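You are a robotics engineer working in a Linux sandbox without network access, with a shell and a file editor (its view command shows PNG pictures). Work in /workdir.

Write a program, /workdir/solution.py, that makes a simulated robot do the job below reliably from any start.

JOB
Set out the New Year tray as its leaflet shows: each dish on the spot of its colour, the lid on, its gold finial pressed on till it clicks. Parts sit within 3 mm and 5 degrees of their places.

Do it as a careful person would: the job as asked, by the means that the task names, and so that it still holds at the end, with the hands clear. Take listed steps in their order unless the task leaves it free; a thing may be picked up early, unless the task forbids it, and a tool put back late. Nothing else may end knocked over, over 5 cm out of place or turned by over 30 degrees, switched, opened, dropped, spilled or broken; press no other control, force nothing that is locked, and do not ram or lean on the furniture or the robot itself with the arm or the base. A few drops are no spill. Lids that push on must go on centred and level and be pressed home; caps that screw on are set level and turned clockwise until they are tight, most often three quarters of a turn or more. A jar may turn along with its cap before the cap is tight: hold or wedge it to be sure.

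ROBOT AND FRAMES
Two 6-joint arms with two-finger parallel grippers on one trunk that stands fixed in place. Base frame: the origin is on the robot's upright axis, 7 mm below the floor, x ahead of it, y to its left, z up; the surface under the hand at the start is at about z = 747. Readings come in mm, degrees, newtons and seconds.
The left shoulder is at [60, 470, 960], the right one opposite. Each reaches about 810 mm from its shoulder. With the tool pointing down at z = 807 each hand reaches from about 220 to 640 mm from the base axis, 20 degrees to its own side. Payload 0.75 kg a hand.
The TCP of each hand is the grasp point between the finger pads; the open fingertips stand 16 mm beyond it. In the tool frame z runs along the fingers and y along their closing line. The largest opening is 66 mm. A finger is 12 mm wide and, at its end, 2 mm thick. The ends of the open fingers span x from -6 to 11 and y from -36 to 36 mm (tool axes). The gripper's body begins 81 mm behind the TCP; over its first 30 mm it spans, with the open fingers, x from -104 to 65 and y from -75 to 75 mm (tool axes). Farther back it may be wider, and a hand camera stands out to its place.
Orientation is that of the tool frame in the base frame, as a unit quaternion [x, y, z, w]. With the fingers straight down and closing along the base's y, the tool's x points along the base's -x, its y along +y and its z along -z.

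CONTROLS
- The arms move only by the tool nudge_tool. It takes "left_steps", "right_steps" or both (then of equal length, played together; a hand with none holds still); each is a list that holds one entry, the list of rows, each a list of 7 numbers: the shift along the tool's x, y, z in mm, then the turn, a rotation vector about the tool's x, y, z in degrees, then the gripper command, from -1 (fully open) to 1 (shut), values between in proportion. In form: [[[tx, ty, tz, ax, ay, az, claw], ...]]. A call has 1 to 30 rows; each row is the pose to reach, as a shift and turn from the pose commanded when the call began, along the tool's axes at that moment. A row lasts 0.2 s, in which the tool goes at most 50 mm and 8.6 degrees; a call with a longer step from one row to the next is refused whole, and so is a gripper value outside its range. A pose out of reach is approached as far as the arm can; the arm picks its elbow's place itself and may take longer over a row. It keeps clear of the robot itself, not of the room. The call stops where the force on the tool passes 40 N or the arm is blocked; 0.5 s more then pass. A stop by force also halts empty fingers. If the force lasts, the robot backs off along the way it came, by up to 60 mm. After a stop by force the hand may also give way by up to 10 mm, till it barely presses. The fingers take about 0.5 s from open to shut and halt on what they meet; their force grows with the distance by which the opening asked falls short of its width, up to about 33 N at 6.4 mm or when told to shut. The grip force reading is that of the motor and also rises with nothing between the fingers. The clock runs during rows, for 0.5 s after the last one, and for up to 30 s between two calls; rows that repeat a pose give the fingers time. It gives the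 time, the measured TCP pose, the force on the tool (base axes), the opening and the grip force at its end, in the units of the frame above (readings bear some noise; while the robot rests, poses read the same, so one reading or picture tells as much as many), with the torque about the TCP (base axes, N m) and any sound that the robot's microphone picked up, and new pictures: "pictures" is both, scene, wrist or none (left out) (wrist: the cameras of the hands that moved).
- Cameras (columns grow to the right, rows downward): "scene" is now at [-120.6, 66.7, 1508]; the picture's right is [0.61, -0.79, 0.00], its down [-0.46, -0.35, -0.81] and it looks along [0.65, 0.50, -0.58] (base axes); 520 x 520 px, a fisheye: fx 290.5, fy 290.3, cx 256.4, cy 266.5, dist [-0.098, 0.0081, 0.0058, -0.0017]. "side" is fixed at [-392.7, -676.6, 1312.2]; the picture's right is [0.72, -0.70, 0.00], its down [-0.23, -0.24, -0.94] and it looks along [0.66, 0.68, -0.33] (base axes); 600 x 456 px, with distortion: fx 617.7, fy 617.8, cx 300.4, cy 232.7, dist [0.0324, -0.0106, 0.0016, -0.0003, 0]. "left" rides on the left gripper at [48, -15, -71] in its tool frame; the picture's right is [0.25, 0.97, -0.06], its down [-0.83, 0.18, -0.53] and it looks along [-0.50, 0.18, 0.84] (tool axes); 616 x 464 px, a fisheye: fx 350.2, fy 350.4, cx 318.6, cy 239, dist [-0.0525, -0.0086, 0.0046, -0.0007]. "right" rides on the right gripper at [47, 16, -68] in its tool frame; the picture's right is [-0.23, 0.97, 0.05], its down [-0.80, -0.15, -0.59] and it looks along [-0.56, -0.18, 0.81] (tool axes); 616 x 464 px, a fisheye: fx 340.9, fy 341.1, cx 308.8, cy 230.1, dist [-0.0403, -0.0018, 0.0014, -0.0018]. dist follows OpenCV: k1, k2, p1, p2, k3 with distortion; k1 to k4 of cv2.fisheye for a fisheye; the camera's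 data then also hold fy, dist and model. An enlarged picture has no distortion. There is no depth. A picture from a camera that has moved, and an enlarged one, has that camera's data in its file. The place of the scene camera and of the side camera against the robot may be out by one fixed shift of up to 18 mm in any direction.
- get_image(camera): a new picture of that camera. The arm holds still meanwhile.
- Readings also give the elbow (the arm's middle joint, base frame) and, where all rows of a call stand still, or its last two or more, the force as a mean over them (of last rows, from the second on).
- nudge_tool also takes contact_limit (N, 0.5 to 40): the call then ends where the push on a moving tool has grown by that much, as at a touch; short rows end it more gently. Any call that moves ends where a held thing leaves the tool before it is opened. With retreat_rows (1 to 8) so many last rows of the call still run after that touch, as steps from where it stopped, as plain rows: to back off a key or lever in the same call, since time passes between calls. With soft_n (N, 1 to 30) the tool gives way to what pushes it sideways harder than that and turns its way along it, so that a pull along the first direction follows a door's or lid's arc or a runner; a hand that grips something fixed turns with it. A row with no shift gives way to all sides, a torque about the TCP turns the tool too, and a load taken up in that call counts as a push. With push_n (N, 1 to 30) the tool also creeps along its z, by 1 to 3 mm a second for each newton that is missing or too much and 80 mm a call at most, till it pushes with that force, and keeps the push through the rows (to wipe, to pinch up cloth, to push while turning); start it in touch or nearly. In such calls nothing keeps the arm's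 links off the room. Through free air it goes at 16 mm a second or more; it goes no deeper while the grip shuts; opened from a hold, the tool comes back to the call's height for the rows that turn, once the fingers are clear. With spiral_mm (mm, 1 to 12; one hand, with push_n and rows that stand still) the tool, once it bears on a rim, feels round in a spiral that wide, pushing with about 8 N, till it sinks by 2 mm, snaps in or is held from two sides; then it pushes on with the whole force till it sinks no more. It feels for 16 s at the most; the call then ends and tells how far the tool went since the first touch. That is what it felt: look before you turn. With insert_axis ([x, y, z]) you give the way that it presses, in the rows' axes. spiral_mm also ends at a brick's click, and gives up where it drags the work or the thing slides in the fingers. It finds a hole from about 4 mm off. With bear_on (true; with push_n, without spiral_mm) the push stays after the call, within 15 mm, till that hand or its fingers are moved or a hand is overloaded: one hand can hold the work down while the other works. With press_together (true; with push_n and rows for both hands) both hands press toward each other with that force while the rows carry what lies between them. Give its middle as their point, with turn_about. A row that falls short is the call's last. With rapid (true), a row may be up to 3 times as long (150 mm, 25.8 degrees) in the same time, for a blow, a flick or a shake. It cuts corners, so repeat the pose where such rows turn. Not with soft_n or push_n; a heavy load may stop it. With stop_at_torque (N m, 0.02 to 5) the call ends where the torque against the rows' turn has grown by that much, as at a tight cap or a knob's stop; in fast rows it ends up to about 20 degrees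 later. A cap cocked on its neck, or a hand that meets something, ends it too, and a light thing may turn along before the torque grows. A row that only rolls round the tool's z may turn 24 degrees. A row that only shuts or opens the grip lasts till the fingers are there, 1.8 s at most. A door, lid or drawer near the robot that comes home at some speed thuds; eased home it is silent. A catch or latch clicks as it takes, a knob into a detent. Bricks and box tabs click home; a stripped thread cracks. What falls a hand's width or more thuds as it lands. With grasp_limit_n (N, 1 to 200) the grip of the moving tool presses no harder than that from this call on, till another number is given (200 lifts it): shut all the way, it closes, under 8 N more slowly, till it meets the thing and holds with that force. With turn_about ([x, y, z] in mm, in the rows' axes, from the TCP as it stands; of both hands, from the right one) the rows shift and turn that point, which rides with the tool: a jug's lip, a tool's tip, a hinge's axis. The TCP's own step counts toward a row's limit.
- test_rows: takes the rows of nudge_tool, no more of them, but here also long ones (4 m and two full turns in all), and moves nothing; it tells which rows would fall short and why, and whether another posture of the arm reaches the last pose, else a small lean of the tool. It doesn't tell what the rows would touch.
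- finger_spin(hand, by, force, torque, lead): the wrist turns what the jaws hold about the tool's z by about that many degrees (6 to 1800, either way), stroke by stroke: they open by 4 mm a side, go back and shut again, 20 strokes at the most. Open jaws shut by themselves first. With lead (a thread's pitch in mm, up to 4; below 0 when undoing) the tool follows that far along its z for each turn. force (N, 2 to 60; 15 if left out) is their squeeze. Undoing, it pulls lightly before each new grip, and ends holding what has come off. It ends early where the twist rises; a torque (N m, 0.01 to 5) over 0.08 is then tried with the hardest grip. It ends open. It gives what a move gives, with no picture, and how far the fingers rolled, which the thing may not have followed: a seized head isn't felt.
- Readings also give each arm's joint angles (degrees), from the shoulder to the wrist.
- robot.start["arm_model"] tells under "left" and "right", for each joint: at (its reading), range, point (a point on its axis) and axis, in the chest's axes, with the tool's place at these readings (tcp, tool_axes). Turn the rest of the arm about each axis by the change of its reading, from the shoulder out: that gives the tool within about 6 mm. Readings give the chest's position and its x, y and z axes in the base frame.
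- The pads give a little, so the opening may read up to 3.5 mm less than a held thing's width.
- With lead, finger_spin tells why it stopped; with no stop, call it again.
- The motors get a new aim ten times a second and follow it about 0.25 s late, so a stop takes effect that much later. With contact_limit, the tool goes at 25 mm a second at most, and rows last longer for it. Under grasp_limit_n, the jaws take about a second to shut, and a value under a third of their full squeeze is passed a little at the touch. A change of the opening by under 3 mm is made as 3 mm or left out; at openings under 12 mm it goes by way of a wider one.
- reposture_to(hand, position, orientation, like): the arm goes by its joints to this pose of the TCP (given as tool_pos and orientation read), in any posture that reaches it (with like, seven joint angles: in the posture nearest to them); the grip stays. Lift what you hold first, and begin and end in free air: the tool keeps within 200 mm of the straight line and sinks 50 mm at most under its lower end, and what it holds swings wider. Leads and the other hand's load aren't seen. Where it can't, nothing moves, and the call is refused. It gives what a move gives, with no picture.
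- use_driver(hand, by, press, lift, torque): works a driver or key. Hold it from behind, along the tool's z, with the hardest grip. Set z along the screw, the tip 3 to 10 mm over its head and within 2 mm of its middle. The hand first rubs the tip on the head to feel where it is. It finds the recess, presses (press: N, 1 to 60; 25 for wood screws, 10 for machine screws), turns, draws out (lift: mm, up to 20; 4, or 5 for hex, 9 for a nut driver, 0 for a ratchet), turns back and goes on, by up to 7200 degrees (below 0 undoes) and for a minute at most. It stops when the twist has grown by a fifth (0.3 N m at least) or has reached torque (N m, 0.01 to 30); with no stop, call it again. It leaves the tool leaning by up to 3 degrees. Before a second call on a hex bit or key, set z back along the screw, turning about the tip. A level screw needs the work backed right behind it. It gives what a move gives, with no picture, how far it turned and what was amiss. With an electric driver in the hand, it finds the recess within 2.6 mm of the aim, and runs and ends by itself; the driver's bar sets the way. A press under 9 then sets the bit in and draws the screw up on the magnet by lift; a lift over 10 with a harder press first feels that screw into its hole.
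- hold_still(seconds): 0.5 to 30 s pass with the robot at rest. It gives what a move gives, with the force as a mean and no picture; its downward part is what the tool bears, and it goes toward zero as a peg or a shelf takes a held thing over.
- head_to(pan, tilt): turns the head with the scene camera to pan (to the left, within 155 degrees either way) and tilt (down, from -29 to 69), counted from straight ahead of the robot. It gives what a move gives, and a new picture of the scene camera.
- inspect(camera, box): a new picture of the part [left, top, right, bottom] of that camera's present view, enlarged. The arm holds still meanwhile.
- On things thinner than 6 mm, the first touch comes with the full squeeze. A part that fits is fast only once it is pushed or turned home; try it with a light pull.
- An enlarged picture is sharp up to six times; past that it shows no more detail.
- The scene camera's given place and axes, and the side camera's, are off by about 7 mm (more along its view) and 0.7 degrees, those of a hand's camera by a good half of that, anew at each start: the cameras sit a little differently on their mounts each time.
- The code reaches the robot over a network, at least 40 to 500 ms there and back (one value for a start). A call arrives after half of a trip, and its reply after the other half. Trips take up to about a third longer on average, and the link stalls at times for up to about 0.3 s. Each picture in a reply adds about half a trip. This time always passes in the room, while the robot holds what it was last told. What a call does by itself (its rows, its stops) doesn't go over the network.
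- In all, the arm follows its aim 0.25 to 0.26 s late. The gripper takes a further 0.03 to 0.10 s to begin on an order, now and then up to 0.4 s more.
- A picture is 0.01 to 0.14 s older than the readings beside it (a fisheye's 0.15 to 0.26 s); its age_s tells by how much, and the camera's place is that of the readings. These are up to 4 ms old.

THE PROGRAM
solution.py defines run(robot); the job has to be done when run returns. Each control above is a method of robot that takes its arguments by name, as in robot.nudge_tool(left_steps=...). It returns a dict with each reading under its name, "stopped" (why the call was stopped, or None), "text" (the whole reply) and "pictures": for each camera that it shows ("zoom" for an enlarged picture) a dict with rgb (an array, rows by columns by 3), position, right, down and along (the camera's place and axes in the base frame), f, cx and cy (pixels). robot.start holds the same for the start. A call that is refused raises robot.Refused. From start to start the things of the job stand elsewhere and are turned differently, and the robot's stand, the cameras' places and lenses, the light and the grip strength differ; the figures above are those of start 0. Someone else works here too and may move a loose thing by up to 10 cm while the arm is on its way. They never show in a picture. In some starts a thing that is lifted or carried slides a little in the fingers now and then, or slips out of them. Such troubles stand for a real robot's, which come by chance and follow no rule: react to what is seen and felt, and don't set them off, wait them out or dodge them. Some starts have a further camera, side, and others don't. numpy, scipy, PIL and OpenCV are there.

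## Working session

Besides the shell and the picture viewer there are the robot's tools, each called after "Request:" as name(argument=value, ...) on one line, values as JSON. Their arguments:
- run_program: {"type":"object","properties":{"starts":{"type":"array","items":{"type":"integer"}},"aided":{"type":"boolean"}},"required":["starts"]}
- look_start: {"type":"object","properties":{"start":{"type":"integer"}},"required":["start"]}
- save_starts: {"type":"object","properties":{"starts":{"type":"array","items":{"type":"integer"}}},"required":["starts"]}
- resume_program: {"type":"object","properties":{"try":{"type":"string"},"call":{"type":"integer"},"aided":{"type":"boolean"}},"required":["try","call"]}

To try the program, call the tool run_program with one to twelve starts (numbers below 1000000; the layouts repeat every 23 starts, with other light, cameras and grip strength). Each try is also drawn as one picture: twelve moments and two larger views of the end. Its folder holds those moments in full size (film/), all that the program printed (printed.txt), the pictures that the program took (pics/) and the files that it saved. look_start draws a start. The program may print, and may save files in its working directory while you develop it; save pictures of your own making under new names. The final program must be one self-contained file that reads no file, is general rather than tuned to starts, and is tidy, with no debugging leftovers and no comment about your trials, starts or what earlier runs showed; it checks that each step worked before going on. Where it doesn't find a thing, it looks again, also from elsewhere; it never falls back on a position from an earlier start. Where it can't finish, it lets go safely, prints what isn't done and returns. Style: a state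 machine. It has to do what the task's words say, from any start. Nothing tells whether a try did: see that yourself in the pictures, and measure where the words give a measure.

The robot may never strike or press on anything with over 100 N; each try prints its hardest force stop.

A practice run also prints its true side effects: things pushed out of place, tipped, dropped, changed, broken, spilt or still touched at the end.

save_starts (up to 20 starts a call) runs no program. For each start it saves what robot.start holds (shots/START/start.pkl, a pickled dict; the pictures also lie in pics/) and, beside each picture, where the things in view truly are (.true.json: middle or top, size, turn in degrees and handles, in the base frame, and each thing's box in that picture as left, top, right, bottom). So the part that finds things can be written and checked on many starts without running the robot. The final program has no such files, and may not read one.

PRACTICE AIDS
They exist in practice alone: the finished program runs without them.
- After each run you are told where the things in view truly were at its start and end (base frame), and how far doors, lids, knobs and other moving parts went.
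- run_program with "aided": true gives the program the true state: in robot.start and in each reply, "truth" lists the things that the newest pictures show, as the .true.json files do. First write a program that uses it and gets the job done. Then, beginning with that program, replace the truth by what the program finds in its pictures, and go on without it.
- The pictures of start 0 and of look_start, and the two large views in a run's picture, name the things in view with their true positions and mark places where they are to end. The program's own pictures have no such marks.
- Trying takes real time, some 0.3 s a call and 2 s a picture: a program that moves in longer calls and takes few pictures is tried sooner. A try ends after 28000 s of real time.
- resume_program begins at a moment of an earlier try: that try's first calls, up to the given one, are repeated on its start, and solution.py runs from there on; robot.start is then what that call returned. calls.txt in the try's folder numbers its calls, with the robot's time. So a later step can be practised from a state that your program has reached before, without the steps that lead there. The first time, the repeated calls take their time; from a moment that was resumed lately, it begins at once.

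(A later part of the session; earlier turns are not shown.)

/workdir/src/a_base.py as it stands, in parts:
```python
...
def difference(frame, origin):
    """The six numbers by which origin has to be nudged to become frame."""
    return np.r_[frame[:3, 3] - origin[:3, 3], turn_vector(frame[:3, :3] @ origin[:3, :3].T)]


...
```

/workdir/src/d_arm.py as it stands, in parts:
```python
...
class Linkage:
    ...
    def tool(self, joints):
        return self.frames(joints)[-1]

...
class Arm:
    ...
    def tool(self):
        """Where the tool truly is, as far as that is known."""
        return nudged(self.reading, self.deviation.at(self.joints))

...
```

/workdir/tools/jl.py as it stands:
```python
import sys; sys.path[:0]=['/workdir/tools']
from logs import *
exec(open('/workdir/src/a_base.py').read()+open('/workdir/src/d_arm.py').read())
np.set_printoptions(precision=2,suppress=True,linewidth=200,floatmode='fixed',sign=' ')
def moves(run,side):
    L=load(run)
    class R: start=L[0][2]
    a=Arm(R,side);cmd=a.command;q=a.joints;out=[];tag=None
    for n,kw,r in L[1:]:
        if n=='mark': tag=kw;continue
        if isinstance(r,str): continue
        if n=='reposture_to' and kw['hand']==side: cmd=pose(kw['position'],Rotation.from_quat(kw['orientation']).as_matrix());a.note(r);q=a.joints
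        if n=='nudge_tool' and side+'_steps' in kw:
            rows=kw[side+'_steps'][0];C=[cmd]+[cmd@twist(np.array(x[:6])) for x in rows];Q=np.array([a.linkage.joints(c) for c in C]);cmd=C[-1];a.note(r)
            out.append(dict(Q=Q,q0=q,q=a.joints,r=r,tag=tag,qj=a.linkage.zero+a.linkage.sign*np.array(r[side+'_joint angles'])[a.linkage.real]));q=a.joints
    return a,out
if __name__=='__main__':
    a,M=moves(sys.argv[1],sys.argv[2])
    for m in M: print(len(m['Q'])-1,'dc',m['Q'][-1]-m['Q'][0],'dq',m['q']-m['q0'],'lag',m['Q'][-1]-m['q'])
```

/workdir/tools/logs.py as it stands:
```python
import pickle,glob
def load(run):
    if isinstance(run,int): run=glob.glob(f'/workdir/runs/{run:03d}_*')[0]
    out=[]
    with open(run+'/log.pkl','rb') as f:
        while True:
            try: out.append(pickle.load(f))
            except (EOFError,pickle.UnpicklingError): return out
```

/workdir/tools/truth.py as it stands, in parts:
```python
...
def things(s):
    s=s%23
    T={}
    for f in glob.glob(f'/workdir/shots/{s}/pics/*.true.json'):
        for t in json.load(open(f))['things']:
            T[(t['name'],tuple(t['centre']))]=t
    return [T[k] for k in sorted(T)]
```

View /tmp/m1.png

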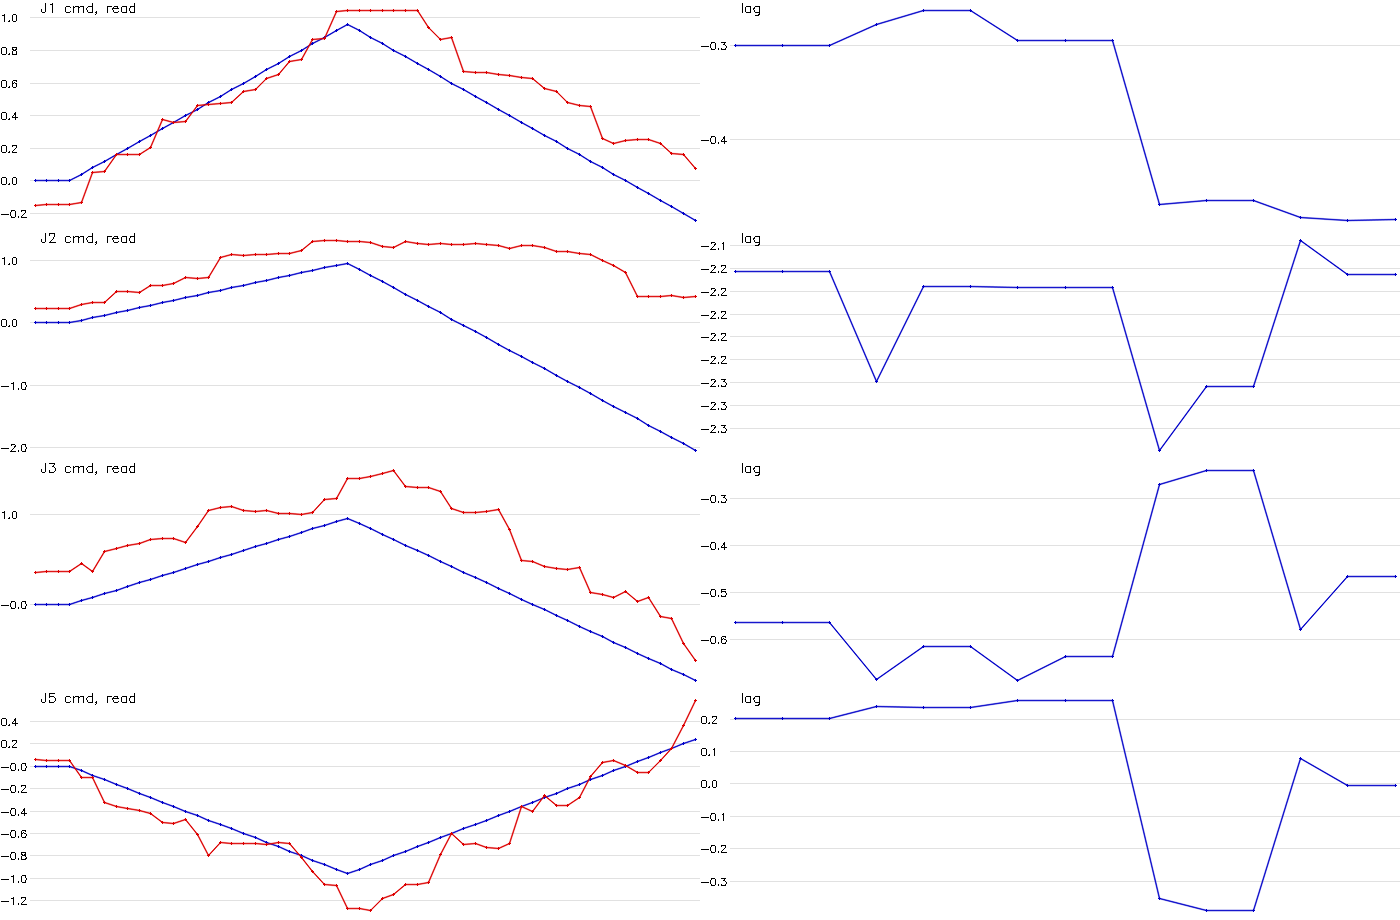

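```bash
cd /workdir && cat > /tmp/p2.py <<'E'
import sys; sys.path[:0]=['/workdir/tools']
from jl import *
a,M=moves(8,'left');M=M[2:]
p=None
for m in M[:60]:
    c=a.linkage.tool(m['Q'][-1]);r=a.linkage.tool(m['q'])
    if p is not None: print('dc',difference(c,p[0])[:3],'dr',difference(r,p[1]),'qj-q',(m['qj']-m['q'])[[0,1,2,4]], 'F',m['r']['left_force'])
    p=(c,r)
print(M[10]['r']['text'])
E
python3 /tmp/p2.py
```

```text
dc [ 0.00  0.00  0.00] dr [ 0.00  0.10 -0.10  0.00  0.00  0.00] qj-q [-0.02 -0.04  0.16 -0.07] F [1.1, 0.2, 1.1]
dc [ 0.00  0.00  0.00] dr [ 0.00  0.00  0.00  0.00  0.00  0.00] qj-q [-0.02 -0.04  0.16 -0.07] F [0.2, 0.7, 0.8]
dc [-0.00  0.00  0.00] dr [ 0.00  0.00  0.00  0.00  0.00  0.00] qj-q [-0.02 -0.04  0.16 -0.07] F [0.9, -0.7, 0.1]
dc [ 0.10  0.48 -0.55] dr [-0.10  0.30 -1.10 -0.00 -0.00 -0.00] qj-q [-0.04  0.03 -0.01  0.03] F [-0.4, 0.0, 1.2]
dc [ 0.10  0.49 -0.55] dr [ 1.00  1.10  0.20  0.00 -0.00  0.11] qj-q [-0.00 -0.05  0.17 -0.17] F [0.5, -0.8, 2.4]
dc [ 0.10  0.49 -0.54] dr [-0.30  0.30 -1.20 -0.00  0.00 -0.11] qj-q [-0.02 -0.04  0.12 -0.12] F [0.0, -0.5, 1.4]
dc [ 0.09  0.49 -0.54] dr [ 0.20  1.20 -1.60  0.11  0.12 -0.46] qj-q [-0.03  0.01  0.06 -0.06] F [-1.2, 1.3, 0.4]
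dc [ 0.09  0.49 -0.54] dr [-0.10  0.10 -0.20 -0.00  0.00 -0.00] qj-q [-0.03  0.02 -0.01 -0.01] F [0.3, -0.1, 0.7]
dc [ 0.09  0.49 -0.54] dr [-0.10  0.00 -0.10  0.00  0.00  0.00] qj-q [-0.03  0.03 -0.05  0.02] F [-0.5, -0.5, 1.4]
dc [ 0.09  0.49 -0.54] dr [ 0.20  0.20 -1.00  0.11 -0.00 -0.00] qj-q [ 0.08  0.01  0.06  0.08] F [-0.8, 0.2, 1.9]
dc [ 0.09  0.49 -0.54] dr [ 0.80  1.50  0.00 -0.11 -0.00  0.12] qj-q [-0.05  0.03  0.04  0.04] F [0.7, -0.6, 2.2]
dc [ 0.09  0.49 -0.54] dr [ 0.00  0.10 -0.50  0.11  0.00 -0.12] qj-q [-0.02 -0.03  0.04  0.05] F [-1.0, 0.8, 0.7]
dc [ 0.09  0.49 -0.54] dr [ 0.00  0.00 -0.60  0.00  0.11  0.00] qj-q [-0.04 -0.05  0.12 -0.01] F [-0.8, -0.4, 1.9]
dc [ 0.09  0.49 -0.54] dr [-0.20  1.30 -0.80  0.12 -0.00  0.23] qj-q [-0.03  0.01 -0.04  0.04] F [0.6, -0.5, 0.5]
dc [ 0.09  0.49 -0.54] dr [-0.10  0.20 -1.00 -0.00  0.00 -0.11] qj-q [-0.04 -0.03  0.02  0.02] F [0.2, 0.0, 1.3]
dc [ 0.09  0.49 -0.54] dr [-0.10  1.80 -2.80  0.57  0.23 -0.12] qj-q [-0.05 -0.07  0.14 -0.00] F [-2.7, 0.8, 0.1]
dc [ 0.08  0.49 -0.54] dr [-0.00  0.10  0.00  0.00  0.00 -0.00] qj-q [-0.06  0.04  0.12  0.00] F [-3.0, 2.3, 0.4]
dc [ 0.08  0.49 -0.54] dr [ 0.10  0.30  0.00 -0.00 -0.00 -0.00] qj-q [ 0.00  0.05  0.01  0.01] F [-1.5, 1.0, 0.3]
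dc [ 0.08  0.49 -0.54] dr [ 0.20  0.20 -0.10  0.00 -0.00  0.11] qj-q [-0.03  0.02  0.04  0.01] F [-1.9, -0.3, 0.3]
dc [ 0.08  0.49 -0.54] dr [ 0.10  0.30 -0.10 -0.00  0.00 -0.00] qj-q [ 0.03  0.02  0.02  0.03] F [-0.9, 0.6, 0.4]
dc [ 0.08  0.49 -0.54] dr [ 0.30  0.30  0.10 -0.00 -0.00 -0.00] qj-q [-0.01 -0.00  0.08 -0.01] F [0.1, 0.3, 0.8]
dc [ 0.08  0.49 -0.54] dr [ 0.20  0.50 -0.10  0.00 -0.00  0.11] qj-q [ 0.03 -0.00  0.06  0.01] F [-0.4, -1.0, -0.4]
dc [ 0.08  0.49 -0.54] dr [ 0.30  0.10 -0.60 -0.00 -0.00 -0.00] qj-q [ 0.00 -0.09  0.10 -0.14] F [-0.2, -0.2, 0.6]
dc [ 0.08  0.49 -0.54] dr [ 0.60  1.10 -1.10 -0.00 -0.00  0.00] qj-q [-0.04  0.01  0.05 -0.09] F [0.4, 0.0, 0.9]
dc [ 0.08  0.49 -0.54] dr [-0.00  0.10 -0.80  0.00  0.00  0.00] qj-q [-0.05 -0.04  0.17 -0.06] F [0.8, -0.1, 1.3]
dc [ 0.07  0.49 -0.54] dr [ 0.40  1.10  0.00 -0.00 -0.00 -0.00] qj-q [ 0.02 -0.02  0.14 -0.05] F [0.5, -0.1, 0.9]
dc [ 0.07  0.49 -0.54] dr [-0.40  0.30 -1.00 -0.00 -0.00  0.00] qj-q [ 0.00  0.00  0.10 -0.02] F [0.3, -0.3, 0.8]
dc [ 0.10 -0.57  1.16] dr [ 0.00  0.00  0.00  0.00  0.00  0.00] qj-q [ 0.00  0.00  0.10 -0.02] F [-0.6, 0.5, 0.7]
dc [ 0.10 -0.57  1.16] dr [-0.10  0.10  0.00  0.00  0.00 -0.00] qj-q [-0.00  0.03  0.05 -0.00] F [-1.0, 1.6, 0.1]
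dc [ 0.10 -0.57  1.16] dr [-0.60  0.40 -0.10  0.11  0.11  0.00] qj-q [ 0.01 -0.05 -0.02 -0.01] F [-1.5, 1.0, -1.0]
dc [ 0.09 -0.57  1.16] dr [-0.20  0.10  0.10  0.00  0.00 -0.00] qj-q [ 0.01  0.01 -0.09  0.11] F [-1.1, 1.3, -0.2]
dc [ 0.09 -0.57  1.16] dr [ 0.60 -0.30  0.40 -0.00 -0.00  0.00] qj-q [ 0.01  0.00  0.07 -0.05] F [1.6, -0.8, -0.2]
dc [ 0.09 -0.57  1.16] dr [ 0.10  0.00  0.00  0.00  0.00 -0.00] qj-q [ 0.00 -0.11  0.10 -0.06] F [1.5, -1.2, 0.0]
dc [ 0.08 -0.56  1.16] dr [-0.40 -0.80  0.20 -0.00 -0.00  0.00] qj-q [ 0.01 -0.09  0.10 -0.09] F [0.3, 0.0, -0.7]
dc [ 0.08 -0.56  1.16] dr [-0.80 -0.10  0.20  0.12  0.23  0.00] qj-q [-0.04 -0.12  0.19 -0.20] F [-1.5, 0.2, -0.3]
dc [ 0.08 -0.56  1.16] dr [ 0.30 -0.30  1.20 -0.11  0.00  0.00] qj-q [-0.07 -0.08  0.16 -0.17] F [-1.2, 1.0, -1.2]
dc [ 0.07 -0.56  1.16] dr [ 0.20 -1.40  0.20  0.11 -0.23 -0.01] qj-q [-0.05 -0.10  0.24 -0.17] F [-0.1, 0.4, -0.8]
dc [ 0.07 -0.56  1.17] dr [ 0.00 -0.10  0.00  0.00 -0.00  0.11] qj-q [-0.04 -0.11  0.26 -0.18] F [-0.3, 0.2, -1.4]
dc [ 0.07 -0.56  1.17] dr [-0.10 -0.40  0.00 -0.11  0.00  0.00] qj-q [-0.04 -0.09  0.23 -0.12] F [2.1, -0.5, -0.5]
dc [ 0.07 -0.56  1.17] dr [-0.20 -0.10  0.00 -0.00 -0.00 -0.00] qj-q [-0.02 -0.07  0.18 -0.10] F [0.1, -0.1, -1.1]
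dc [ 0.06 -0.56  1.17] dr [ 0.80 -0.60  1.50 -0.11 -0.23 -0.00] qj-q [ 0.00  0.03  0.03  0.01] F [-0.5, 0.4, -0.4]
dc [ 0.06 -0.56  1.17] dr [ 0.30 -0.90  1.20 -0.11  0.11  0.00] qj-q [ 0.02 -0.06  0.12 -0.05] F [1.9, -1.0, -0.2]
dc [ 0.06 -0.56  1.17] dr [-0.00 -0.10  0.00  0.00  0.00 -0.00] qj-q [ 0.03 -0.07  0.14 -0.16] F [-0.3, 0.3, -0.8]
dc [ 0.05 -0.56  1.17] dr [-0.20 -0.20  0.70 -0.00  0.00 -0.11] qj-q [-0.04  0.00  0.06 -0.05] F [-0.1, 1.2, -2.1]
dc [ 0.05 -0.55  1.17] dr [ 0.30 -0.70  0.40 -0.11 -0.11 -0.00] qj-q [-0.00 -0.07  0.10 -0.06] F [2.9, -2.3, -1.2]
dc [ 0.05 -0.55  1.17] dr [-0.10 -0.30  0.00 -0.00 -0.00  0.00] qj-q [-0.06 -0.08  0.11 -0.07] F [1.2, -0.1, -1.8]
dc [ 0.04 -0.55  1.17] dr [-0.30 -0.20  0.50  0.00  0.00  0.00] qj-q [-0.03 -0.01  0.09 -0.01] F [0.5, -0.6, -1.1]
dc [ 0.04 -0.55  1.18] dr [ 0.70 -0.20  1.40 -0.00 -0.11 -0.00] qj-q [-0.02  0.02  0.03  0.02] F [-0.4, 0.0, -1.4]
dc [ 0.04 -0.55  1.18] dr [-0.80 -1.50  1.10  0.00  0.00  0.00] qj-q [-0.03  0.01  0.08 -0.03] F [0.7, 0.0, -0.9]
dc [ 0.03 -0.55  1.18] dr [-0.30 -1.30  0.90 -0.23 -0.00  0.12] qj-q [ 0.03 -0.02  0.14 -0.07] F [1.1, -0.6, -1.8]
dc [ 0.03 -0.55  1.18] dr [-0.30 -0.30  0.50 -0.23  0.00  0.00] qj-q [-0.00  0.01  0.01  0.03] F [0.8, -0.7, -1.8]
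dc [ 0.03 -0.55  1.18] dr [ 1.10 -0.50  3.80 -0.23 -0.46 -0.00] qj-q [-0.01 -0.02  0.03 -0.05] F [2.3, -0.1, -0.8]
dc [ 0.02 -0.55  1.18] dr [ 0.00  0.00  0.00  0.00  0.00  0.00] qj-q [-0.01 -0.02  0.13 -0.05] F [2.7, 0.3, -1.1]
dc [ 0.02 -0.55  1.18] dr [ 0.60 -0.50  1.00 -0.00 -0.11 -0.00] qj-q [ 0.03 -0.03  0.16 -0.06] F [0.6, 0.4, -0.7]
dc [ 0.02 -0.54  1.18] dr [-0.40 -0.30 -0.00  0.00  0.11  0.00] qj-q [-0.04 -0.05  0.20 -0.08] F [1.0, -0.9, -1.8]
dc [ 0.01 -0.54  1.18] dr [ 0.60 -0.20  1.80 -0.00 -0.11 -0.00] qj-q [-0.03  0.01  0.16 -0.09] F [1.1, -0.1, -1.2]
dc [ 0.01 -0.54  1.18] dr [-0.30 -0.70  0.60  0.00  0.11  0.00] qj-q [-0.06 -0.03  0.15 -0.15] F [0.9, -0.4, -2.6]
dc [-0.97 -3.57  4.15] dr [-0.20 -3.60  4.80 -0.46 -0.69 -0.12] qj-q [-0.03 -0.03  0.05 -0.05] F [0.7, -0.7, -2.2]
dc [ 0.00  0.00  0.00] dr [ 0.00  0.00  0.00  0.00  0.00  0.00] qj-q [-0.03 -0.03  0.05 -0.05] F [0.5, -0.1, -1.9]
time_s: 21.8
left_tool_pos: [510.9, 264.4, 877.7]
left_orientation: [0.005, 1.0, 0.014, -0.011]
left_force: [-0.8, 0.2, 1.9]
left_moment: [0.0, 0.11, -0.01]
left_finger_gap: 66.0
left_gripper_force: 0.2
left_joint angles: [24.8, 34.3, 0.0, 74.6, -0.9, 73.1, 24.6]
left_elbow: [257.9, 378.0, 1173.9]
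right_tool_pos: [345.7, -468.1, 1158.8]
right_orientation: [0.0, 1.0, -0.001, -0.017]
right_force: [0.4, 0.5, -0.6]
right_moment: [0.07, -0.07, 0.01]
right_finger_gap: 66.0
right_gripper_force: 0.0
right_joint angles: [0.4, -9.9, 0.0, 81.9, -0.1, 109.9, 0.4]
right_elbow: [66.9, -470.2, 1265.8]
left joints allow a turn about the tool's z of: [200.0, -150.0]
chest position: [-0.2, -0.0, 959.8]
chest axes: [[1.0, 0.0, 0.0], [0.0, 1.0, 0.0], [0.0, 0.0, 1.0]]
head pan, tilt: [-3.6, 43.0]
```

```bash
cd /workdir
python3 -c "
import sys; sys.path[:0]=['tools']
from truth import things
for t in things(0): print({k:v for k,v in t.items() if k!='box'})
"; cat exp/fing.py exp/tray.py exp/dish.py tools/geo.py tools/mont.py
```

```text
{'name': 'candy cup', 'centre': [489.0, 45.0, 777.0], 'size': [60.0, 60.0, 36.0], 'yaw': -113.0, 'tilt': 0, 'foot_top_z': [759.0, 795.0]}
{'name': 'green pea dish', 'centre': [386.0, 27.0, 777.0], 'size': [67.0, 74.0, 36.0], 'yaw': -107.0, 'tilt': 0, 'foot_top_z': [759.0, 795.0]}
{'name': 'green pea dish', 'centre': [487.0, -76.0, 777.0], 'size': [67.0, 74.0, 36.0], 'yaw': -132.0, 'tilt': 0, 'foot_top_z': [759.0, 795.0]}
{'name': 'lid finial', 'centre': [299.0, 355.0, 774.0], 'size': [31.0, 31.0, 30.0], 'yaw': 112.0, 'tilt': 0, 'foot_top_z': [759.0, 790.0]}
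{'name': 'new year tray', 'centre': [467.0, 334.0, 771.0], 'size': [226.0, 226.0, 23.0], 'yaw': -75.0, 'tilt': 0, 'foot_top_z': [759.0, 782.0]}
{'name': 'new year tray board', 'centre': [451.0, 288.0, 753.0], 'size': [760.0, 340.0, 12.0], 'yaw': -84.0, 'tilt': 0, 'foot_top_z': [747.0, 759.0]}
{'name': 'new year tray leaflet', 'centre': [741.0, 406.0, 880.0], 'size': [420.0, 193.0, 265.0], 'yaw': -81.0, 'tilt': 0, 'foot_top_z': [747.0, 1013.0]}
{'name': 'peanut roll dish', 'centre': [563.0, 41.0, 777.0], 'size': [67.0, 74.0, 36.0], 'yaw': 85.0, 'tilt': 0, 'foot_top_z': [759.0, 795.0]}
{'name': 'peanut roll dish', 'centre': [570.0, 170.0, 777.0], 'size': [67.0, 74.0, 36.0], 'yaw': -151.0, 'tilt': 0, 'foot_top_z': [759.0, 795.0]}
{'name': 'roast peanut dish', 'centre': [369.0, 130.0, 777.0], 'size': [67.0, 74.0, 36.0], 'yaw': 4.0, 'tilt': 0, 'foot_top_z': [759.0, 795.0]}
{'name': 'roast peanut dish', 'centre': [383.0, -66.0, 777.0], 'size': [67.0, 74.0, 36.0], 'yaw': 148.0, 'tilt': 0, 'foot_top_z': [759.0, 795.0]}
{'name': 'sesame ball dish', 'centre': [472.0, 141.0, 777.0], 'size': [67.0, 74.0, 36.0], 'yaw': -40.0, 'tilt': 0, 'foot_top_z': [759.0, 795.0]}
{'name': 'sesame ball dish', 'centre': [634.0, -42.0, 777.0], 'size': [67.0, 74.0, 36.0], 'yaw': 157.0, 'tilt': 0, 'foot_top_z': [759.0, 795.0]}
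{'name': 'window lid', 'centre': [409.0, 628.0, 789.0], 'size': [226.0, 226.0, 60.0], 'yaw': 156.0, 'tilt': 0, 'foot_top_z': [759.0, 819.0]}
import sys; sys.path[:0]=['/workdir/tools','/workdir/exp']
from geo import *; from mont import mont
log=pickle.load(open('/workdir/runs/004_start0/log.pkl','rb'))
r=[r for t,r in log if t=='tray'][1];v=View(r['pictures']['zoom'])
def tool(d,h): return pose(d[h+'_tool_pos'],Rot.from_quat(d[h+'_orientation']).as_matrix())
X=inv(v.T)@tool(r,'left')
names='xa ya xb yb xA yA xC yC zt'.split()
def lines(p,sg,g=33):
    xa,ya,xb,yb,xA,yA,xC,yC,zt=p
    a=[xa,sg*(g+ya),zt];b=[xb,sg*(g+yb),zt];a2=[xa,sg*(g+yb),zt]
    return [(a,[xA,sg*(g+yA),-10]),(a2,b),(b,[xC,sg*(g+yC),-35])]
obs={-1:[((209,380),(0,403)),((211,380),(210,409)),((210,409),(85,615))],1:[((430,426),(600,518)),((428,426),(417,451)),((417,451),(450,615))]}
def res(x):
    o=[]
    for sg in obs:
        for (a,b),(u,w) in zip(lines(x[:9],sg),obs[sg]):
            q=v.proj(ap(X@pose(x[9:]),np.array([a,b])));t=np.subtract(w,u);n=np.array([-t[1],t[0]])/np.hypot(*t);o+=list((q-u)@n)
    return np.r_[o,x[9:]/3,(x[3])*5,(x[8]-16)*5]
p=least_squares(res,[6,1,-6,0,12,16,-12,0,16,0,0,0]).x;p=np.array([8.3,1.6,-2.4,.3,14.5,12,-21,4.4,16.]);p0=p.copy()
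def model(p):
    o=[seg(a,b,n) for sg in(-1,1) for (a,b),n in zip(lines(p,sg),(14,4,14))]
    return [np.concatenate(x) for x in zip(*o)]
V=[];X0=[];xs=[]
for s in range(28):
    d=pickle.load(open(f'/workdir/shots/{s}/start.pkl','rb'))
    for h in('left','right'):
        v=View(d['pictures'][h]);X=inv(v.T)@tool(d,h);P,D=model(p)
        g=np.mgrid[-10:10.1:1,-10:10.1:1,-12:12.1:1.5].reshape(3,-1).T
        Pc=ap(X,P)[None]+g[:,None];uv=v.proj(Pc);t=v.proj(ap(X,P+D))-v.proj(ap(X,P));t/=np.linalg.norm(t,axis=1,keepdims=True);n=np.stack([-t[:,1],t[:,0]],1)
        sgn=np.r_[np.ones(14),-np.ones(18),-np.ones(14),np.ones(18)][:,None];L=np.clip(v.im.max(2),50,110)
        f=lambda q:cv2.remap(L,q[...,0].astype('f4'),q[...,1].astype('f4'),cv2.INTER_LINEAR)
        sc=(f(uv+3*n*sgn)-f(uv-3*n*sgn)).mean(1);V.append(v);X0.append(X);xs.append(np.r_[g[sc.argmax()],0,0,0])
xs=np.array(xs)
for w in(5,3,2,2):
    P,D=model(p);O=[v.search(ap(tw(x)@X,P),D@(tw(x)@X)[:3,:3].T,w,dark=-1) for v,X,x in zip(V,X0,xs)]
    def one(i,p,x): ok,q,n=O[i];return np.r_[((V[i].proj(ap(tw(x)@X0[i],model(p)[0]))-q)*n).sum(1)*ok/.5,x/[2.5,2.5,4,.25,.25,.25]]
    for it in range(3):
        N=9+6*len(V);A=np.eye(N)*1e-6;b=np.zeros(N);rs=[]
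        for i in range(len(V)):
            z=np.r_[p,xs[i]];r=one(i,p,xs[i]);J=np.array([(one(i,(z+e)[:9],(z+e)[9:])-r)/.01 for e in np.eye(15)*.01]).T
            W=1/(1+r**2);W[-6:]=1;ix=np.r_[0:9,9+6*i:15+6*i];A[np.ix_(ix,ix)]+=J.T@(J*W[:,None]);b[ix]+=J.T@(W*r);rs.append(np.median(abs(r[:-6]))*.5)
        for vec,val,sd in(([1,0,-1,0,0,0,0,0,0],10.7,.2),([0,0,0,1,0,0,0,0,0],.3,.2),([0,0,0,0,0,0,0,1,0],4.4,.5),([0,0,0,0,0,0,0,0,1],16,.3),([0,0,0,0,0,1,0,0,0],12,.7)):
            vec=np.array(vec)/sd;A[:9,:9]+=np.outer(vec,vec);b[:9]+=vec*(vec@p-val/sd)
        d=-np.linalg.solve(A,b);p=p+d[:9];xs=xs+d[9:].reshape(-1,6)
    print(fmt(dict(zip(names,p))),np.median(rs),np.max(rs))
print(np.sqrt(np.diag(inv(A)))[:15]);print(xs.mean(0),xs.std(0),abs(xs).max(0));print(xs[:2])
import sys; sys.path.insert(0,'/workdir/tools')
from geo import *; from mont import mont
log=pickle.load(open('/workdir/runs/004_start0/log.pkl','rb'))
LL=[r for t,r in log if t in('tray','s_tray','d_tray')]
V=[View(r['pictures']['zoom']) for r in LL]
Tw=pose([467,334,759],Rz(-75)); S=226/216
par=dict(R=108,hb=8,ro=102.8,ri=99.5,H=22,zf=8,zd=15,wd=1,d0=33,d1=98,ci=30,co=32.5,zc=15,sr=68,sp=13)
def model(p,eye,i,level=2):
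    eye=eye/S;o=[]
    def inside(P):
        t=(p['H']-P[:,2])/(eye[2]-P[:,2]);Q=P+(eye-P)*t[:,None];return np.hypot(Q[:,0],Q[:,1])<p['ri']-.5
    for k in range(8):
        a=np.radians(45*k);P,D,u=circ(p['sp'],p['zf'],20,(p['sr']*np.cos(a),p['sr']*np.sin(a)));o.append((P,D,inside(P)&((eye[2]>0.6*np.linalg.norm(eye))|(u@eye<0))))
        if level:
          for sg in(-1,1):
            P,D=seg([p['d0'],sg*p['wd'],p['zd']],[p['d1'],sg*p['wd'],p['zd']],10);R=Rz(22.5+45*k);P=P@R.T;o.append((P,D@R.T,inside(P)))
    if level:
        for r in('ci','co'): P,D,u=circ(p[r],p['zc'],40);o.append((P,D,inside(P)))
    if level>1:
        for r in('ri','ro'): P,D,u=circ(p[r],p['H']);o.append((P,D,np.ones(len(P),bool)))
        for z in(0,p['hb']): P,D,u=circ(p['R'],z);o.append((P,D,((eye-P)*u).sum(1)>0))
    P,D,v=[np.concatenate(x) for x in zip(*o)];return P*S,D,v
if __name__=='__main__':
  Ts=[]
  for v in V:
    hsv=cv2.cvtColor(v.rgb,cv2.COLOR_RGB2HSV);X=[];U=[]
    for name,lo,hi in(('g',55,85),('b',100,125)):
        m=((hsv[...,0]>lo)&(hsv[...,0]<hi)&(hsv[...,1]>70)&(hsv[...,2]>70)).astype(np.uint8)
        n,l,st,c=cv2.connectedComponentsWithStats(m)
        for i in range(1,n):
            if st[i,4]<300: continue
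            d=v.T[:3,:3]@v.ray(c[i]);P=v.T[:3,3]+d*(767-v.T[2,3])/d[2];q=ap(inv(Tw),P)
            if np.hypot(*q[:2])<110:
                a=np.round(np.arctan2(q[1],q[0])/np.pi*2)*np.pi/2;X.append([70.6*np.cos(a),70.6*np.sin(a),8]);U.append(c[i])
    T0=inv(v.T)@Tw
    x=least_squares(lambda x:np.r_[(v.proj(ap(T0@tw(x),np.array(X)))-U).ravel(),x/[20,20,10,3,3,3]*.5],np.zeros(6)).x;Ts.append(T0@tw(x))
  par,Ts,rs=bundle(lambda p,e,i:model(p,e,i,0),par,['sp'],V,Ts,(8,5,3,2));print(rs)
  par,Ts,rs=bundle(lambda p,e,i:model(p,e,i,1),par,['sp','zd','wd','ci','co','zc'],V,Ts,(3,2,2,1.5));print(rs,fmt(par))
  par,Ts,rs=bundle(model,par,['sp','zd','wd','ci','co','zc','ri','ro','H','R','hb','zf'],V,Ts,(4,3,2,2,1.5));print(rs,fmt(par))
  ims=[]
  for v,T,r in zip(V,Ts,LL):
    P,D,vis=model(par,inv(T)[:3,3],0);ims.append(draw(v,ap(T,P[vis])))
    true=Tw@inv(T);print(r['cam'],'cam err',true[:3,3]-v.T[:3,3],rv(true@inv(v.T)),'tcp err',ap(true@inv(v.T),np.array(r['left_tool_pos']))-r['left_tool_pos'],r['left_joint angles'])
  mont([ims[1],ims[3][100:1000,200:1100]],'/tmp/m1.png',2)
  pickle.dump((par,Ts),open('/tmp/tray.pkl','wb'))
import sys; sys.path.insert(0,'/workdir/tools')
from geo import *; from mont import mont; from truth import things
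log=pickle.load(open('/workdir/runs/004_start0/log.pkl','rb'))
tp,tT=pickle.load(open('/tmp/tray.pkl','rb'))
Tw=pose([467,334,759],Rz(-75)); S=226/216
cam={'scene':Tw@inv(tT[0]),'side':Tw@inv(tT[1])}
def get(tag,k=0):
    r=[r for t,r in log if t==tag][k];v=View(r['pictures']['zoom'])
    if r['cam'] in cam: v.T=cam[r['cam']]
    return v
par=dict(x0=-32.2,y0=11.5,x1=25.5,y1=35.3,x2=30.5,y2=18,x3=32.2,t=2,H=34)
def poly(p): return np.array([[p['x0'],-p['y0']],[p['x1'],-p['y1']],[p['x2'],-p['y2']],[p['x3'],0],[p['x2'],p['y2']],[p['x1'],p['y1']],[p['x0'],p['y0']]])
def inset(V,t):
    e=np.roll(V,-1,0)-V;n=np.stack([e[:,1],-e[:,0]],1);n/=np.linalg.norm(n,axis=1,keepdims=True);m=np.roll(n,1,0)
    return V-t*(n+m)/(1+(n*m).sum(1,keepdims=True)),n
def model(p,eye,i):
    eye=eye/S;V=poly(p);I,n=inset(V,p['t']);o=[];f=((eye[:2]-V)*n).sum(1)>0
    for k in range(7):
        j=(k+1)%7;m=[16,5,5,5,5,16,7][k]
        for Q,z,vis in((V,p['H'],1),(I,p['H'],1),(V,0,f[k])):
            P,D=seg([*Q[k],z],[*Q[j],z],m);o.append((P,D,np.full(m,bool(vis))))
        P,D=seg([*V[k],0],[*V[k],p['H']],8);o.append((P,D,np.full(8,f[k]!=f[k-1])))
    P,D,v=[np.concatenate(x) for x in zip(*o)];return P*S,D,v
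if __name__=='__main__':
  V=[];Ts=[];tr=[]
  for tag in('s_dish','d_dish','d_tray'):
    v=get(tag)
    for t in things(0):
        if 'dish' in t['name']:
            W=pose([*t['centre'][:2],759],Rz(t['yaw']));T=inv(v.T)@W;u=v.proj(T[:3,3])
            if 50<u[0]<v.rgb.shape[1]-50 and 60<u[1]<v.rgb.shape[0]-20: V.append(v);Ts.append(T);tr.append(W)
  par,Ts,rs=bundle(model,par,['y0','x1','y1','x2','y2','x3','t','H'],V,Ts,(4,3,2,2,1.5),fixT=(2,3,4));print(rs,fmt(par))
  for v,T,W in zip(V,Ts,tr): print((inv(W)@v.T@T)[:2,3],rv(inv(W)@v.T@T)[2].round(1),end=';')
  # hand views
  HV=[];HT=[]
  for tag,k,uv in(('dish',0,[(201,471),(340,467),(291,350),(227,350),(271,478)]),('dish',2,[(256,231),(352,230),(320,105),(276,105),(304,240)])):
    v=get(tag,k);Q=poly(par);X=np.c_[Q[[1,5,6,0,3]],np.full(5,par['H'])]*S;T0=inv(v.T)@pose([369,130,759],Rz(4))
    x=least_squares(lambda x:np.r_[(v.proj(ap(T0@tw(x),X))-uv).ravel(),x/[20,20,10,3,3,3]*.5],np.zeros(6)).x;HT.append(T0@tw(x));HV.append(v)
  for tag,k in(('dish',1),):
    v=get(tag,k);HV.append(v);HT.append(inv(v.T)@HV[1].T@HT[1])
  p2,HT,rs=bundle(model,par,['y0','x1','y1','x2','y2','t'],HV,HT,(3,2,2,1.5));print('\n',rs,fmt(p2))
  for v,T in zip(HV,HT): true=pose([369,130,759],Rz(4))@inv(T);print(true[:3,3]-v.T[:3,3],rv(true@inv(v.T)))
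  # profiles of round things: rectify on the vertical plane through the axis
  ims=[]
  for tag,c,hw,z0,z1,k in(('d_fin',(299,355),22,-8,38,12),('d_stud',(409,628),22,30,70,12)):
    v=get(tag);d=np.array([*c,0])-v.T[:3,3];el=np.degrees(np.arctan2(v.T[2,3]-775,np.hypot(*d[:2])));d[2]=0;d/=np.linalg.norm(d);e=np.cross(d,[0,0,1]);print(tag,'elev',el)
    a,z=np.meshgrid(np.arange(-hw,hw,1/k),np.arange(z1,z0,-1/k));P=np.array([*c,759.])+S*(a[...,None]*e+z[...,None]*[0,0,1])
    q=v.proj(ap(inv(v.T),P)).astype(np.float32);im=cv2.remap(v.rgb[...,::-1],q[...,0],q[...,1],cv2.INTER_CUBIC);im=cv2.convertScaleAbs(im,alpha=1.3)
    for x in range(-20,21,5):
        for zz in range(-5,71,5):
            cv2.circle(im,((x+hw)*k,(z1-zz)*k),1,(255,255,0),-1)
            if x==-20: cv2.putText(im,str(zz),(0,(z1-zz)*k),0,.4,(255,255,255))
    ims.append(im)
  mont(ims,'/tmp/m1.png',2)
"""dev: multi-view parametric edge fitting"""
import numpy as np, cv2, pickle
from scipy.spatial.transform import Rotation as Rot
from scipy.optimize import least_squares
from scipy import ndimage as ndi
np.set_printoptions(precision=2,suppress=True,linewidth=200)
def pose(p=(0,0,0),R=None):
    T=np.eye(4);T[:3,3]=p
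    if R is not None:T[:3,:3]=R
    return T
def Rz(a): return Rot.from_euler('z',a,degrees=True).as_matrix()
def rv(R): return Rot.from_matrix(R[:3,:3]).as_rotvec(degrees=True)
def vr(v): return Rot.from_rotvec(v,degrees=True).as_matrix()
def tw(x): return pose(x[:3],vr(x[3:6]))
inv=np.linalg.inv
def ap(T,P): return P@T[:3,:3].T+T[:3,3]
class View:
    def __init__(s,p):
        s.p=p; s.rgb=p['rgb']; s.im=cv2.GaussianBlur(p['rgb'].astype(np.float32),(0,0),0.7)
        R=np.array([p['right'],p['down'],p['along']]).T; u,_,v=np.linalg.svd(R); s.T=pose(p['position'],u@v)
    def proj(s,P):
        p=s.p
        if p.get('model')=='fisheye':
            r=np.hypot(P[...,0],P[...,1])+1e-9; t=np.arctan2(r,P[...,2]);k=p['dist']
            m=t*(1+k[0]*t**2+k[1]*t**4+k[2]*t**6+k[3]*t**8)/r
        else: m=1/np.maximum(P[...,2],1)
        return np.stack([p['cx']+p['f']*m*P[...,0],p['cy']+p.get('fy',p['f'])*m*P[...,1]],-1)
    def ray(s,uv):
        p=s.p;uv=np.array(uv,float);x=(uv[...,0]-p['cx'])/p['f'];y=(uv[...,1]-p['cy'])/p.get('fy',p['f'])
        if p.get('model')=='fisheye':
            td=np.hypot(x,y)+1e-9;t=td.copy();k=p['dist']
            for _ in range(20): t=td/(1+k[0]*t**2+k[1]*t**4+k[2]*t**6+k[3]*t**8)
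            return np.stack([np.sin(t)*x/td,np.sin(t)*y/td,np.cos(t)],-1)
        d=np.stack([x,y,np.ones_like(x)],-1); return d/np.linalg.norm(d,axis=-1,keepdims=True)
    def search(s,Pc,Dc,w,thr=4,dark=45):
        uv=s.proj(Pc);t=s.proj(Pc+Dc*0.1)-uv;t/=np.linalg.norm(t,axis=1,keepdims=True)+1e-9;n=np.stack([-t[:,1],t[:,0]],1)
        o=np.arange(-w-1,w+1.01,0.25); prof=0
        for k in(-1.5,0,1.5):
            q=(uv[:,None]+n[:,None]*o[None,:,None]+k*t[:,None]).astype(np.float32)
            prof=prof+cv2.remap(s.im,q[...,0],q[...,1],cv2.INTER_CUBIC,borderMode=cv2.BORDER_REPLICATE)/3
        g=np.linalg.norm(ndi.gaussian_filter1d(prof,2,axis=1,order=1),axis=2)*4
        pk=(g[:,1:-1]>=g[:,:-2])&(g[:,1:-1]>g[:,2:])&(g[:,1:-1]>thr)&(abs(o[1:-1])<=w)
        sc=np.where(pk,np.sqrt(g[:,1:-1])*np.exp(-0.5*(o[1:-1]/(0.6*w))**2),0);j=sc.argmax(1)+1
        H,W=s.rgb.shape[:2]
        ok=(sc.max(1)>0)&(uv>3).all(1)&(uv[:,0]<W-4)&(uv[:,1]<H-4)&(Pc[:,2]>10)&(prof.max(2).min(1)>dark)
        return ok,uv+n*o[j,None],n
def circ(r,z,n=96,c=(0,0)):
    a=(np.arange(n)+.5)*2*np.pi/n;u=np.stack([np.cos(a),np.sin(a),0*a],1)
    return u*r+[c[0],c[1],z],np.stack([-u[:,1],u[:,0],0*a],1),u
def seg(a,b,n,m=0.08):
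    a=np.array(a,float);b=np.array(b,float);t=np.linspace(m,1-m,n)[:,None]
    return a+(b-a)*t,np.repeat([(b-a)/np.linalg.norm(b-a)],n,0)
def draw(v,Pc,k=2,col=(0,255,0),im=None):
    if im is None: im=cv2.resize(v.rgb[...,::-1],None,fx=k,fy=k,interpolation=cv2.INTER_CUBIC)
    for u in (v.proj(Pc)+.5)*k-.5:
        if abs(u).max()<1e4: cv2.circle(im,(int(round(u[0])),int(round(u[1]))),0 if k<2 else 1,col,-1)
    return im
def bundle(model,par,free,views,Ts,ws=(3,2,1.5,1.5),fixT=(),dark=45,extra=None):
    """model(par,eye,i)->P,D,vis ; Ts: object->camera"""
    par=dict(par);Ts=list(Ts)
    for w in ws:
        obs=[]
        for i,(v,T) in enumerate(zip(views,Ts)):
            eye=inv(T)[:3,3];P,D,vis=model(par,eye,i);ok,q,n=v.search(ap(T,P),D@T[:3,:3].T,w,dark=dark);ok&=vis;obs.append((eye,ok,q[ok],n[ok]))
        def one(i,p,x):
            eye,ok,q,n=obs[i];P=model(p,eye,i)[0][ok]
            return ((views[i].proj(ap(Ts[i]@tw(x),P))-q)*n).sum(1)
        nf=len(free);N=nf+6*len(views)
        for it in range(3):
            A=np.eye(N)*1e-3;b=np.zeros(N);rs=[]
            for i in range(len(views)):
                r=one(i,par,np.zeros(6));rs.append(r)
                J=np.array([(one(i,{**par,k:par[k]+.01},np.zeros(6))-r)/.01 for k in free]+[(one(i,par,np.eye(6)[k]*.01)-r)/.01 for k in range(6)]).T
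                W=1/(1+(r/(w*.25))**2);ix=np.r_[np.arange(nf),nf+6*i+np.arange(6)].astype(int)
                A[np.ix_(ix,ix)]+=J.T@(J*W[:,None]);b[ix]+=J.T@(W*r)
                for k in fixT: A[nf+6*i+k,nf+6*i+k]+=1e9
            x=-np.linalg.solve(A,b)
            for k,d in zip(free,x): par[k]+=d
            Ts=[T@tw(x[nf+6*i:nf+6*i+6]) for i,T in enumerate(Ts)]
    return par,Ts,[(len(r),round(float(np.median(abs(r))),2)) for r in rs]
def fmt(p): return {k:round(float(v),2) for k,v in p.items()}
import sys, cv2, numpy as np
def mont(files,out,cols=3,w=None):
    ims=[cv2.imread(f) if isinstance(f,str) else f for f in files]
    if w: ims=[cv2.resize(i,(w,int(i.shape[0]*w/i.shape[1])),interpolation=cv2.INTER_AREA if w<i.shape[1] else cv2.INTER_CUBIC) for i in ims]
    H=max(i.shape[0] for i in ims);W=max(i.shape[1] for i in ims)
    n=len(ims);rows=(n+cols-1)//cols
    M=np.zeros((rows*H,min(cols,n)*W,3),np.uint8)
    for k,i in enumerate(ims):
        i=i.copy()
        if isinstance(files[k],str): cv2.putText(i,files[k].split('/')[-1][:-4],(3,12),0,0.45,(0,255,255),1)
        M[(k//cols)*H:(k//cols)*H+i.shape[0],(k%cols)*W:(k%cols)*W+i.shape[1]]=i
    cv2.imwrite(out,M)
if __name__=='__main__':
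    mont(sys.argv[4:],sys.argv[1],int(sys.argv[2]),int(sys.argv[3]) or None)
```

View /workdir/start0/pics/000_scene.png

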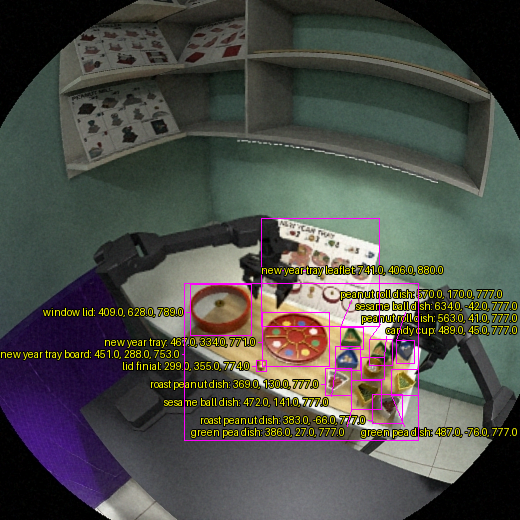

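```bash
cd /workdir && cat exp/collect.py
```

```text
TAB=[([467.0, 334.0, 771.0], {'name': 'new year tray board', 'centre': [451.0, 288.0, 753.0], 'size': [760.0, 340.0, 12.0], 'yaw': -84.0, 'tilt': 0, 'foot_top_z': [747.0, 759.0]}), ([471.0, 164.0, 767.0], {'name': 'new year tray board', 'centre': [464.0, 151.0, 750.0], 'size': [760.0, 340.0, 12.0], 'yaw': -92.0, 'tilt': 0, 'foot_top_z': [744.0, 756.0]}), ([481.0, 162.0, 766.0], {'name': 'new year tray board', 'centre': [449.0, 150.0, 748.0], 'size': [760.0, 340.0, 12.0], 'yaw': -92.0, 'tilt': 0, 'foot_top_z': [742.0, 754.0]}), ([447.0, 362.0, 756.0], {'name': 'new year tray board', 'centre': [418.0, 333.0, 739.0], 'size': [760.0, 340.0, 12.0], 'yaw': -85.0, 'tilt': 0, 'foot_top_z': [733.0, 745.0]}), ([510.0, 216.0, 765.0], {'name': 'new year tray board', 'centre': [479.0, 204.0, 748.0], 'size': [760.0, 340.0, 12.0], 'yaw': -90.0, 'tilt': 0, 'foot_top_z': [742.0, 754.0]}), ([477.0, 299.0, 765.0], {'name': 'new year tray board', 'centre': [469.0, 291.0, 748.0], 'size': [760.0, 340.0, 12.0], 'yaw': -94.0, 'tilt': 0, 'foot_top_z': [742.0, 754.0]}), ([548.0, 189.0, 759.0], {'name': 'new year tray board', 'centre': [530.0, 166.0, 742.0], 'size': [760.0, 340.0, 12.0], 'yaw': -97.0, 'tilt': 0, 'foot_top_z': [736.0, 748.0]}), ([486.0, 277.0, 771.0], {'name': 'new year tray board', 'centre': [463.0, 235.0, 754.0], 'size': [760.0, 340.0, 12.0], 'yaw': -92.0, 'tilt': 0, 'foot_top_z': [748.0, 760.0]}), ([525.0, 200.0, 755.0], {'name': 'new year tray board', 'centre': [523.0, 171.0, 738.0], 'size': [760.0, 340.0, 12.0], 'yaw': -93.0, 'tilt': 0, 'foot_top_z': [732.0, 744.0]}), ([532.0, 191.0, 770.0], {'name': 'new year tray board', 'centre': [519.0, 162.0, 754.0], 'size': [760.0, 340.0, 12.0], 'yaw': -90.0, 'tilt': 0, 'foot_top_z':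 [748.0, 760.0]}), ([562.0, 196.0, 767.0], {'name': 'new year tray board', 'centre': [531.0, 175.0, 750.0], 'size': [760.0, 340.0, 12.0], 'yaw': -92.0, 'tilt': 0, 'foot_top_z': [744.0, 756.0]}), ([467.0, 202.0, 768.0], {'name': 'new year tray board', 'centre': [448.0, 166.0, 751.0], 'size': [760.0, 340.0, 12.0], 'yaw': -89.0, 'tilt': 0, 'foot_top_z': [745.0, 757.0]}), ([478.0, 296.0, 755.0], {'name': 'new year tray board', 'centre': [468.0, 280.0, 737.0], 'size': [760.0, 340.0, 12.0], 'yaw': -93.0, 'tilt': 0, 'foot_top_z': [731.0, 743.0]}), ([500.0, 182.0, 759.0], {'name': 'new year tray board', 'centre': [481.0, 148.0, 742.0], 'size': [760.0, 340.0, 12.0], 'yaw': -94.0, 'tilt': 0, 'foot_top_z': [736.0, 748.0]}), ([466.0, 280.0, 754.0], {'name': 'new year tray board', 'centre': [446.0, 276.0, 737.0], 'size': [760.0, 340.0, 12.0], 'yaw': -94.0, 'tilt': 0, 'foot_top_z': [731.0, 743.0]}), ([475.0, 324.0, 766.0], {'name': 'new year tray board', 'centre': [467.0, 296.0, 748.0], 'size': [760.0, 340.0, 12.0], 'yaw': -90.0, 'tilt': 0, 'foot_top_z': [742.0, 754.0]}), ([483.0, 220.0, 757.0], {'name': 'new year tray board', 'centre': [475.0, 215.0, 741.0], 'size': [760.0, 340.0, 12.0], 'yaw': -95.0, 'tilt': 0, 'foot_top_z': [735.0, 747.0]}), ([497.0, 234.0, 770.0], {'name': 'new year tray board', 'centre': [473.0, 233.0, 753.0], 'size': [760.0, 340.0, 12.0], 'yaw': -89.0, 'tilt': 0, 'foot_top_z': [747.0, 759.0]}), ([472.0, 230.0, 756.0], {'name': 'new year tray board', 'centre': [442.0, 219.0, 738.0], 'size': [760.0, 340.0, 12.0], 'yaw': -88.0, 'tilt': 0, 'foot_top_z': [732.0, 744.0]}), ([570.0, 164.0, 768.0], {'name': 'new year tray board', 'centre': [547.0, 132.0, 751.0], 'size': [760.0, 340.0, 12.0], 'yaw': -95.0, 'tilt': 0, 'foot_top_z': [745.0, 757.0]}), ([430.0, 212.0, 768.0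], {'name': 'new year tray board', 'centre': [474.0, 214.0, 751.0], 'size': [760.0, 340.0, 12.0], 'yaw': -93.0, 'tilt': 0, 'foot_top_z': [745.0, 757.0]}), ([466.0, 171.0, 761.0], {'name': 'new year tray board', 'centre': [455.0, 179.0, 745.0], 'size': [760.0, 340.0, 12.0], 'yaw': -96.0, 'tilt': 0, 'foot_top_z': [739.0, 751.0]}), ([484.0, 245.0, 762.0], {'name': 'new year tray board', 'centre': [466.0, 226.0, 745.0], 'size': [760.0, 340.0, 12.0], 'yaw': -86.0, 'tilt': 0, 'foot_top_z': [739.0, 751.0]})]
DOWN=np.diag([-1.,1,-1])
def fproj(p,P):
    d=np.array(P)-p['position'];x,y,z=d@p['right'],d@p['down'],d@p['along'];r=np.hypot(x,y);t=np.arctan2(r,z);k=p['dist']
    m=t*(1+k[0]*t**2+k[1]*t**4+k[2]*t**6+k[3]*t**8)/r
    return np.array([p['cx']+p['f']*m*x,p['cy']+p['fy']*m*y])
def run(robot):
    L,R=Arm(robot,'left'),Arm(robot,'right')
    print(L.linkage.low,L.linkage.high,L.linkage.upper,L.linkage.fore,L.linkage.hand,R.linkage.upper,R.linkage.fore,R.linkage.hand)
    for a,az in((L,0),(R,0)):
        a.regain_command(); a.park=np.array([az,0,70,0,110.,az]); a.follow(a.swing(a.park))
    r=robot.head_to(pan=20,tilt=45);sc=r['pictures']['scene'];th=r['truth']
    b=min(TAB,key=lambda x:norm(np.subtract(x[0],th[0]['centre'])))[1];B=upright(b['centre'],b['yaw']);z=b['foot_top_z'][1]
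    for x0,x1 in((-500,-130),(-170,170),(130,440)):
        u=np.array([fproj(sc,moved(B,[x,y,h])) for x in(x0,x1) for y,h in((-215,0),(215,50))]);robot.mark('tile')
        robot.inspect(camera='scene',box=[*map(int,u.min(0)),*map(int,u.max(0))])
    u=np.array([fproj(sc,moved(B,[x,y,h])) for x in(-270,270) for y,h in((170,0),(340,280))]);robot.mark('leaflet')
    robot.inspect(camera='scene',box=[*map(int,u.min(0)),*map(int,u.max(0))])
    c=np.array([t for t in th if t['name']=='new year tray'][0]['centre']);c[2]=z
    d=c-L.linkage.shoulder;d[2]=0;far=norm(d);d=unit(d);az=np.degrees(np.arctan2(d[1],d[0]));e=np.cross(UP,d)
    for back,side,h,yaw in((90,0,220,0),(max(10,far-560),0,100,0),(70,70,150,-60),(70,-70,150,60)):
        T=pose(c-back*d+side*e+h*UP,turn(UP*(az+yaw))@DOWN);L.follow(L.swing(L.posture(T)));robot.mark('tray',reading=L.reading,joints=L.joints);robot.get_image(camera='left')
    ds=[t for t in th if 'dish' in t['name']]
    for a in(L,R):
        t=min(ds,key=lambda t:abs(norm(np.array(t['centre'])[:2]-a.linkage.shoulder[:2])-510))
        for h,yaw in((130,0),(85,90*(1 if a is L else -1))):
            T=pose([*t['centre'][:2],z+h],turn(UP*yaw)@DOWN);a.follow(a.swing(a.posture(T)));robot.mark('dish',reading=a.reading,joints=a.joints);robot.get_image(camera=a.side)
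        rng=np.random.default_rng(1)
        for k in range(2):
            G=nudged(T,np.r_[rng.uniform(-4,4,2),20,rng.uniform(-2,2,3)]);o=[]
            for i in range(4): a.follow(a.line(G,6));o.append(difference(a.reading,G)[:3].round(1))
            G=raised(G,-20);a.follow(a.line(G,4));print(a.side,*o,'down',difference(a.reading,G).round(1))
        print(a.lags)
        a.follow(a.line(raised(T,80),30));a.follow(a.swing(a.park))
```

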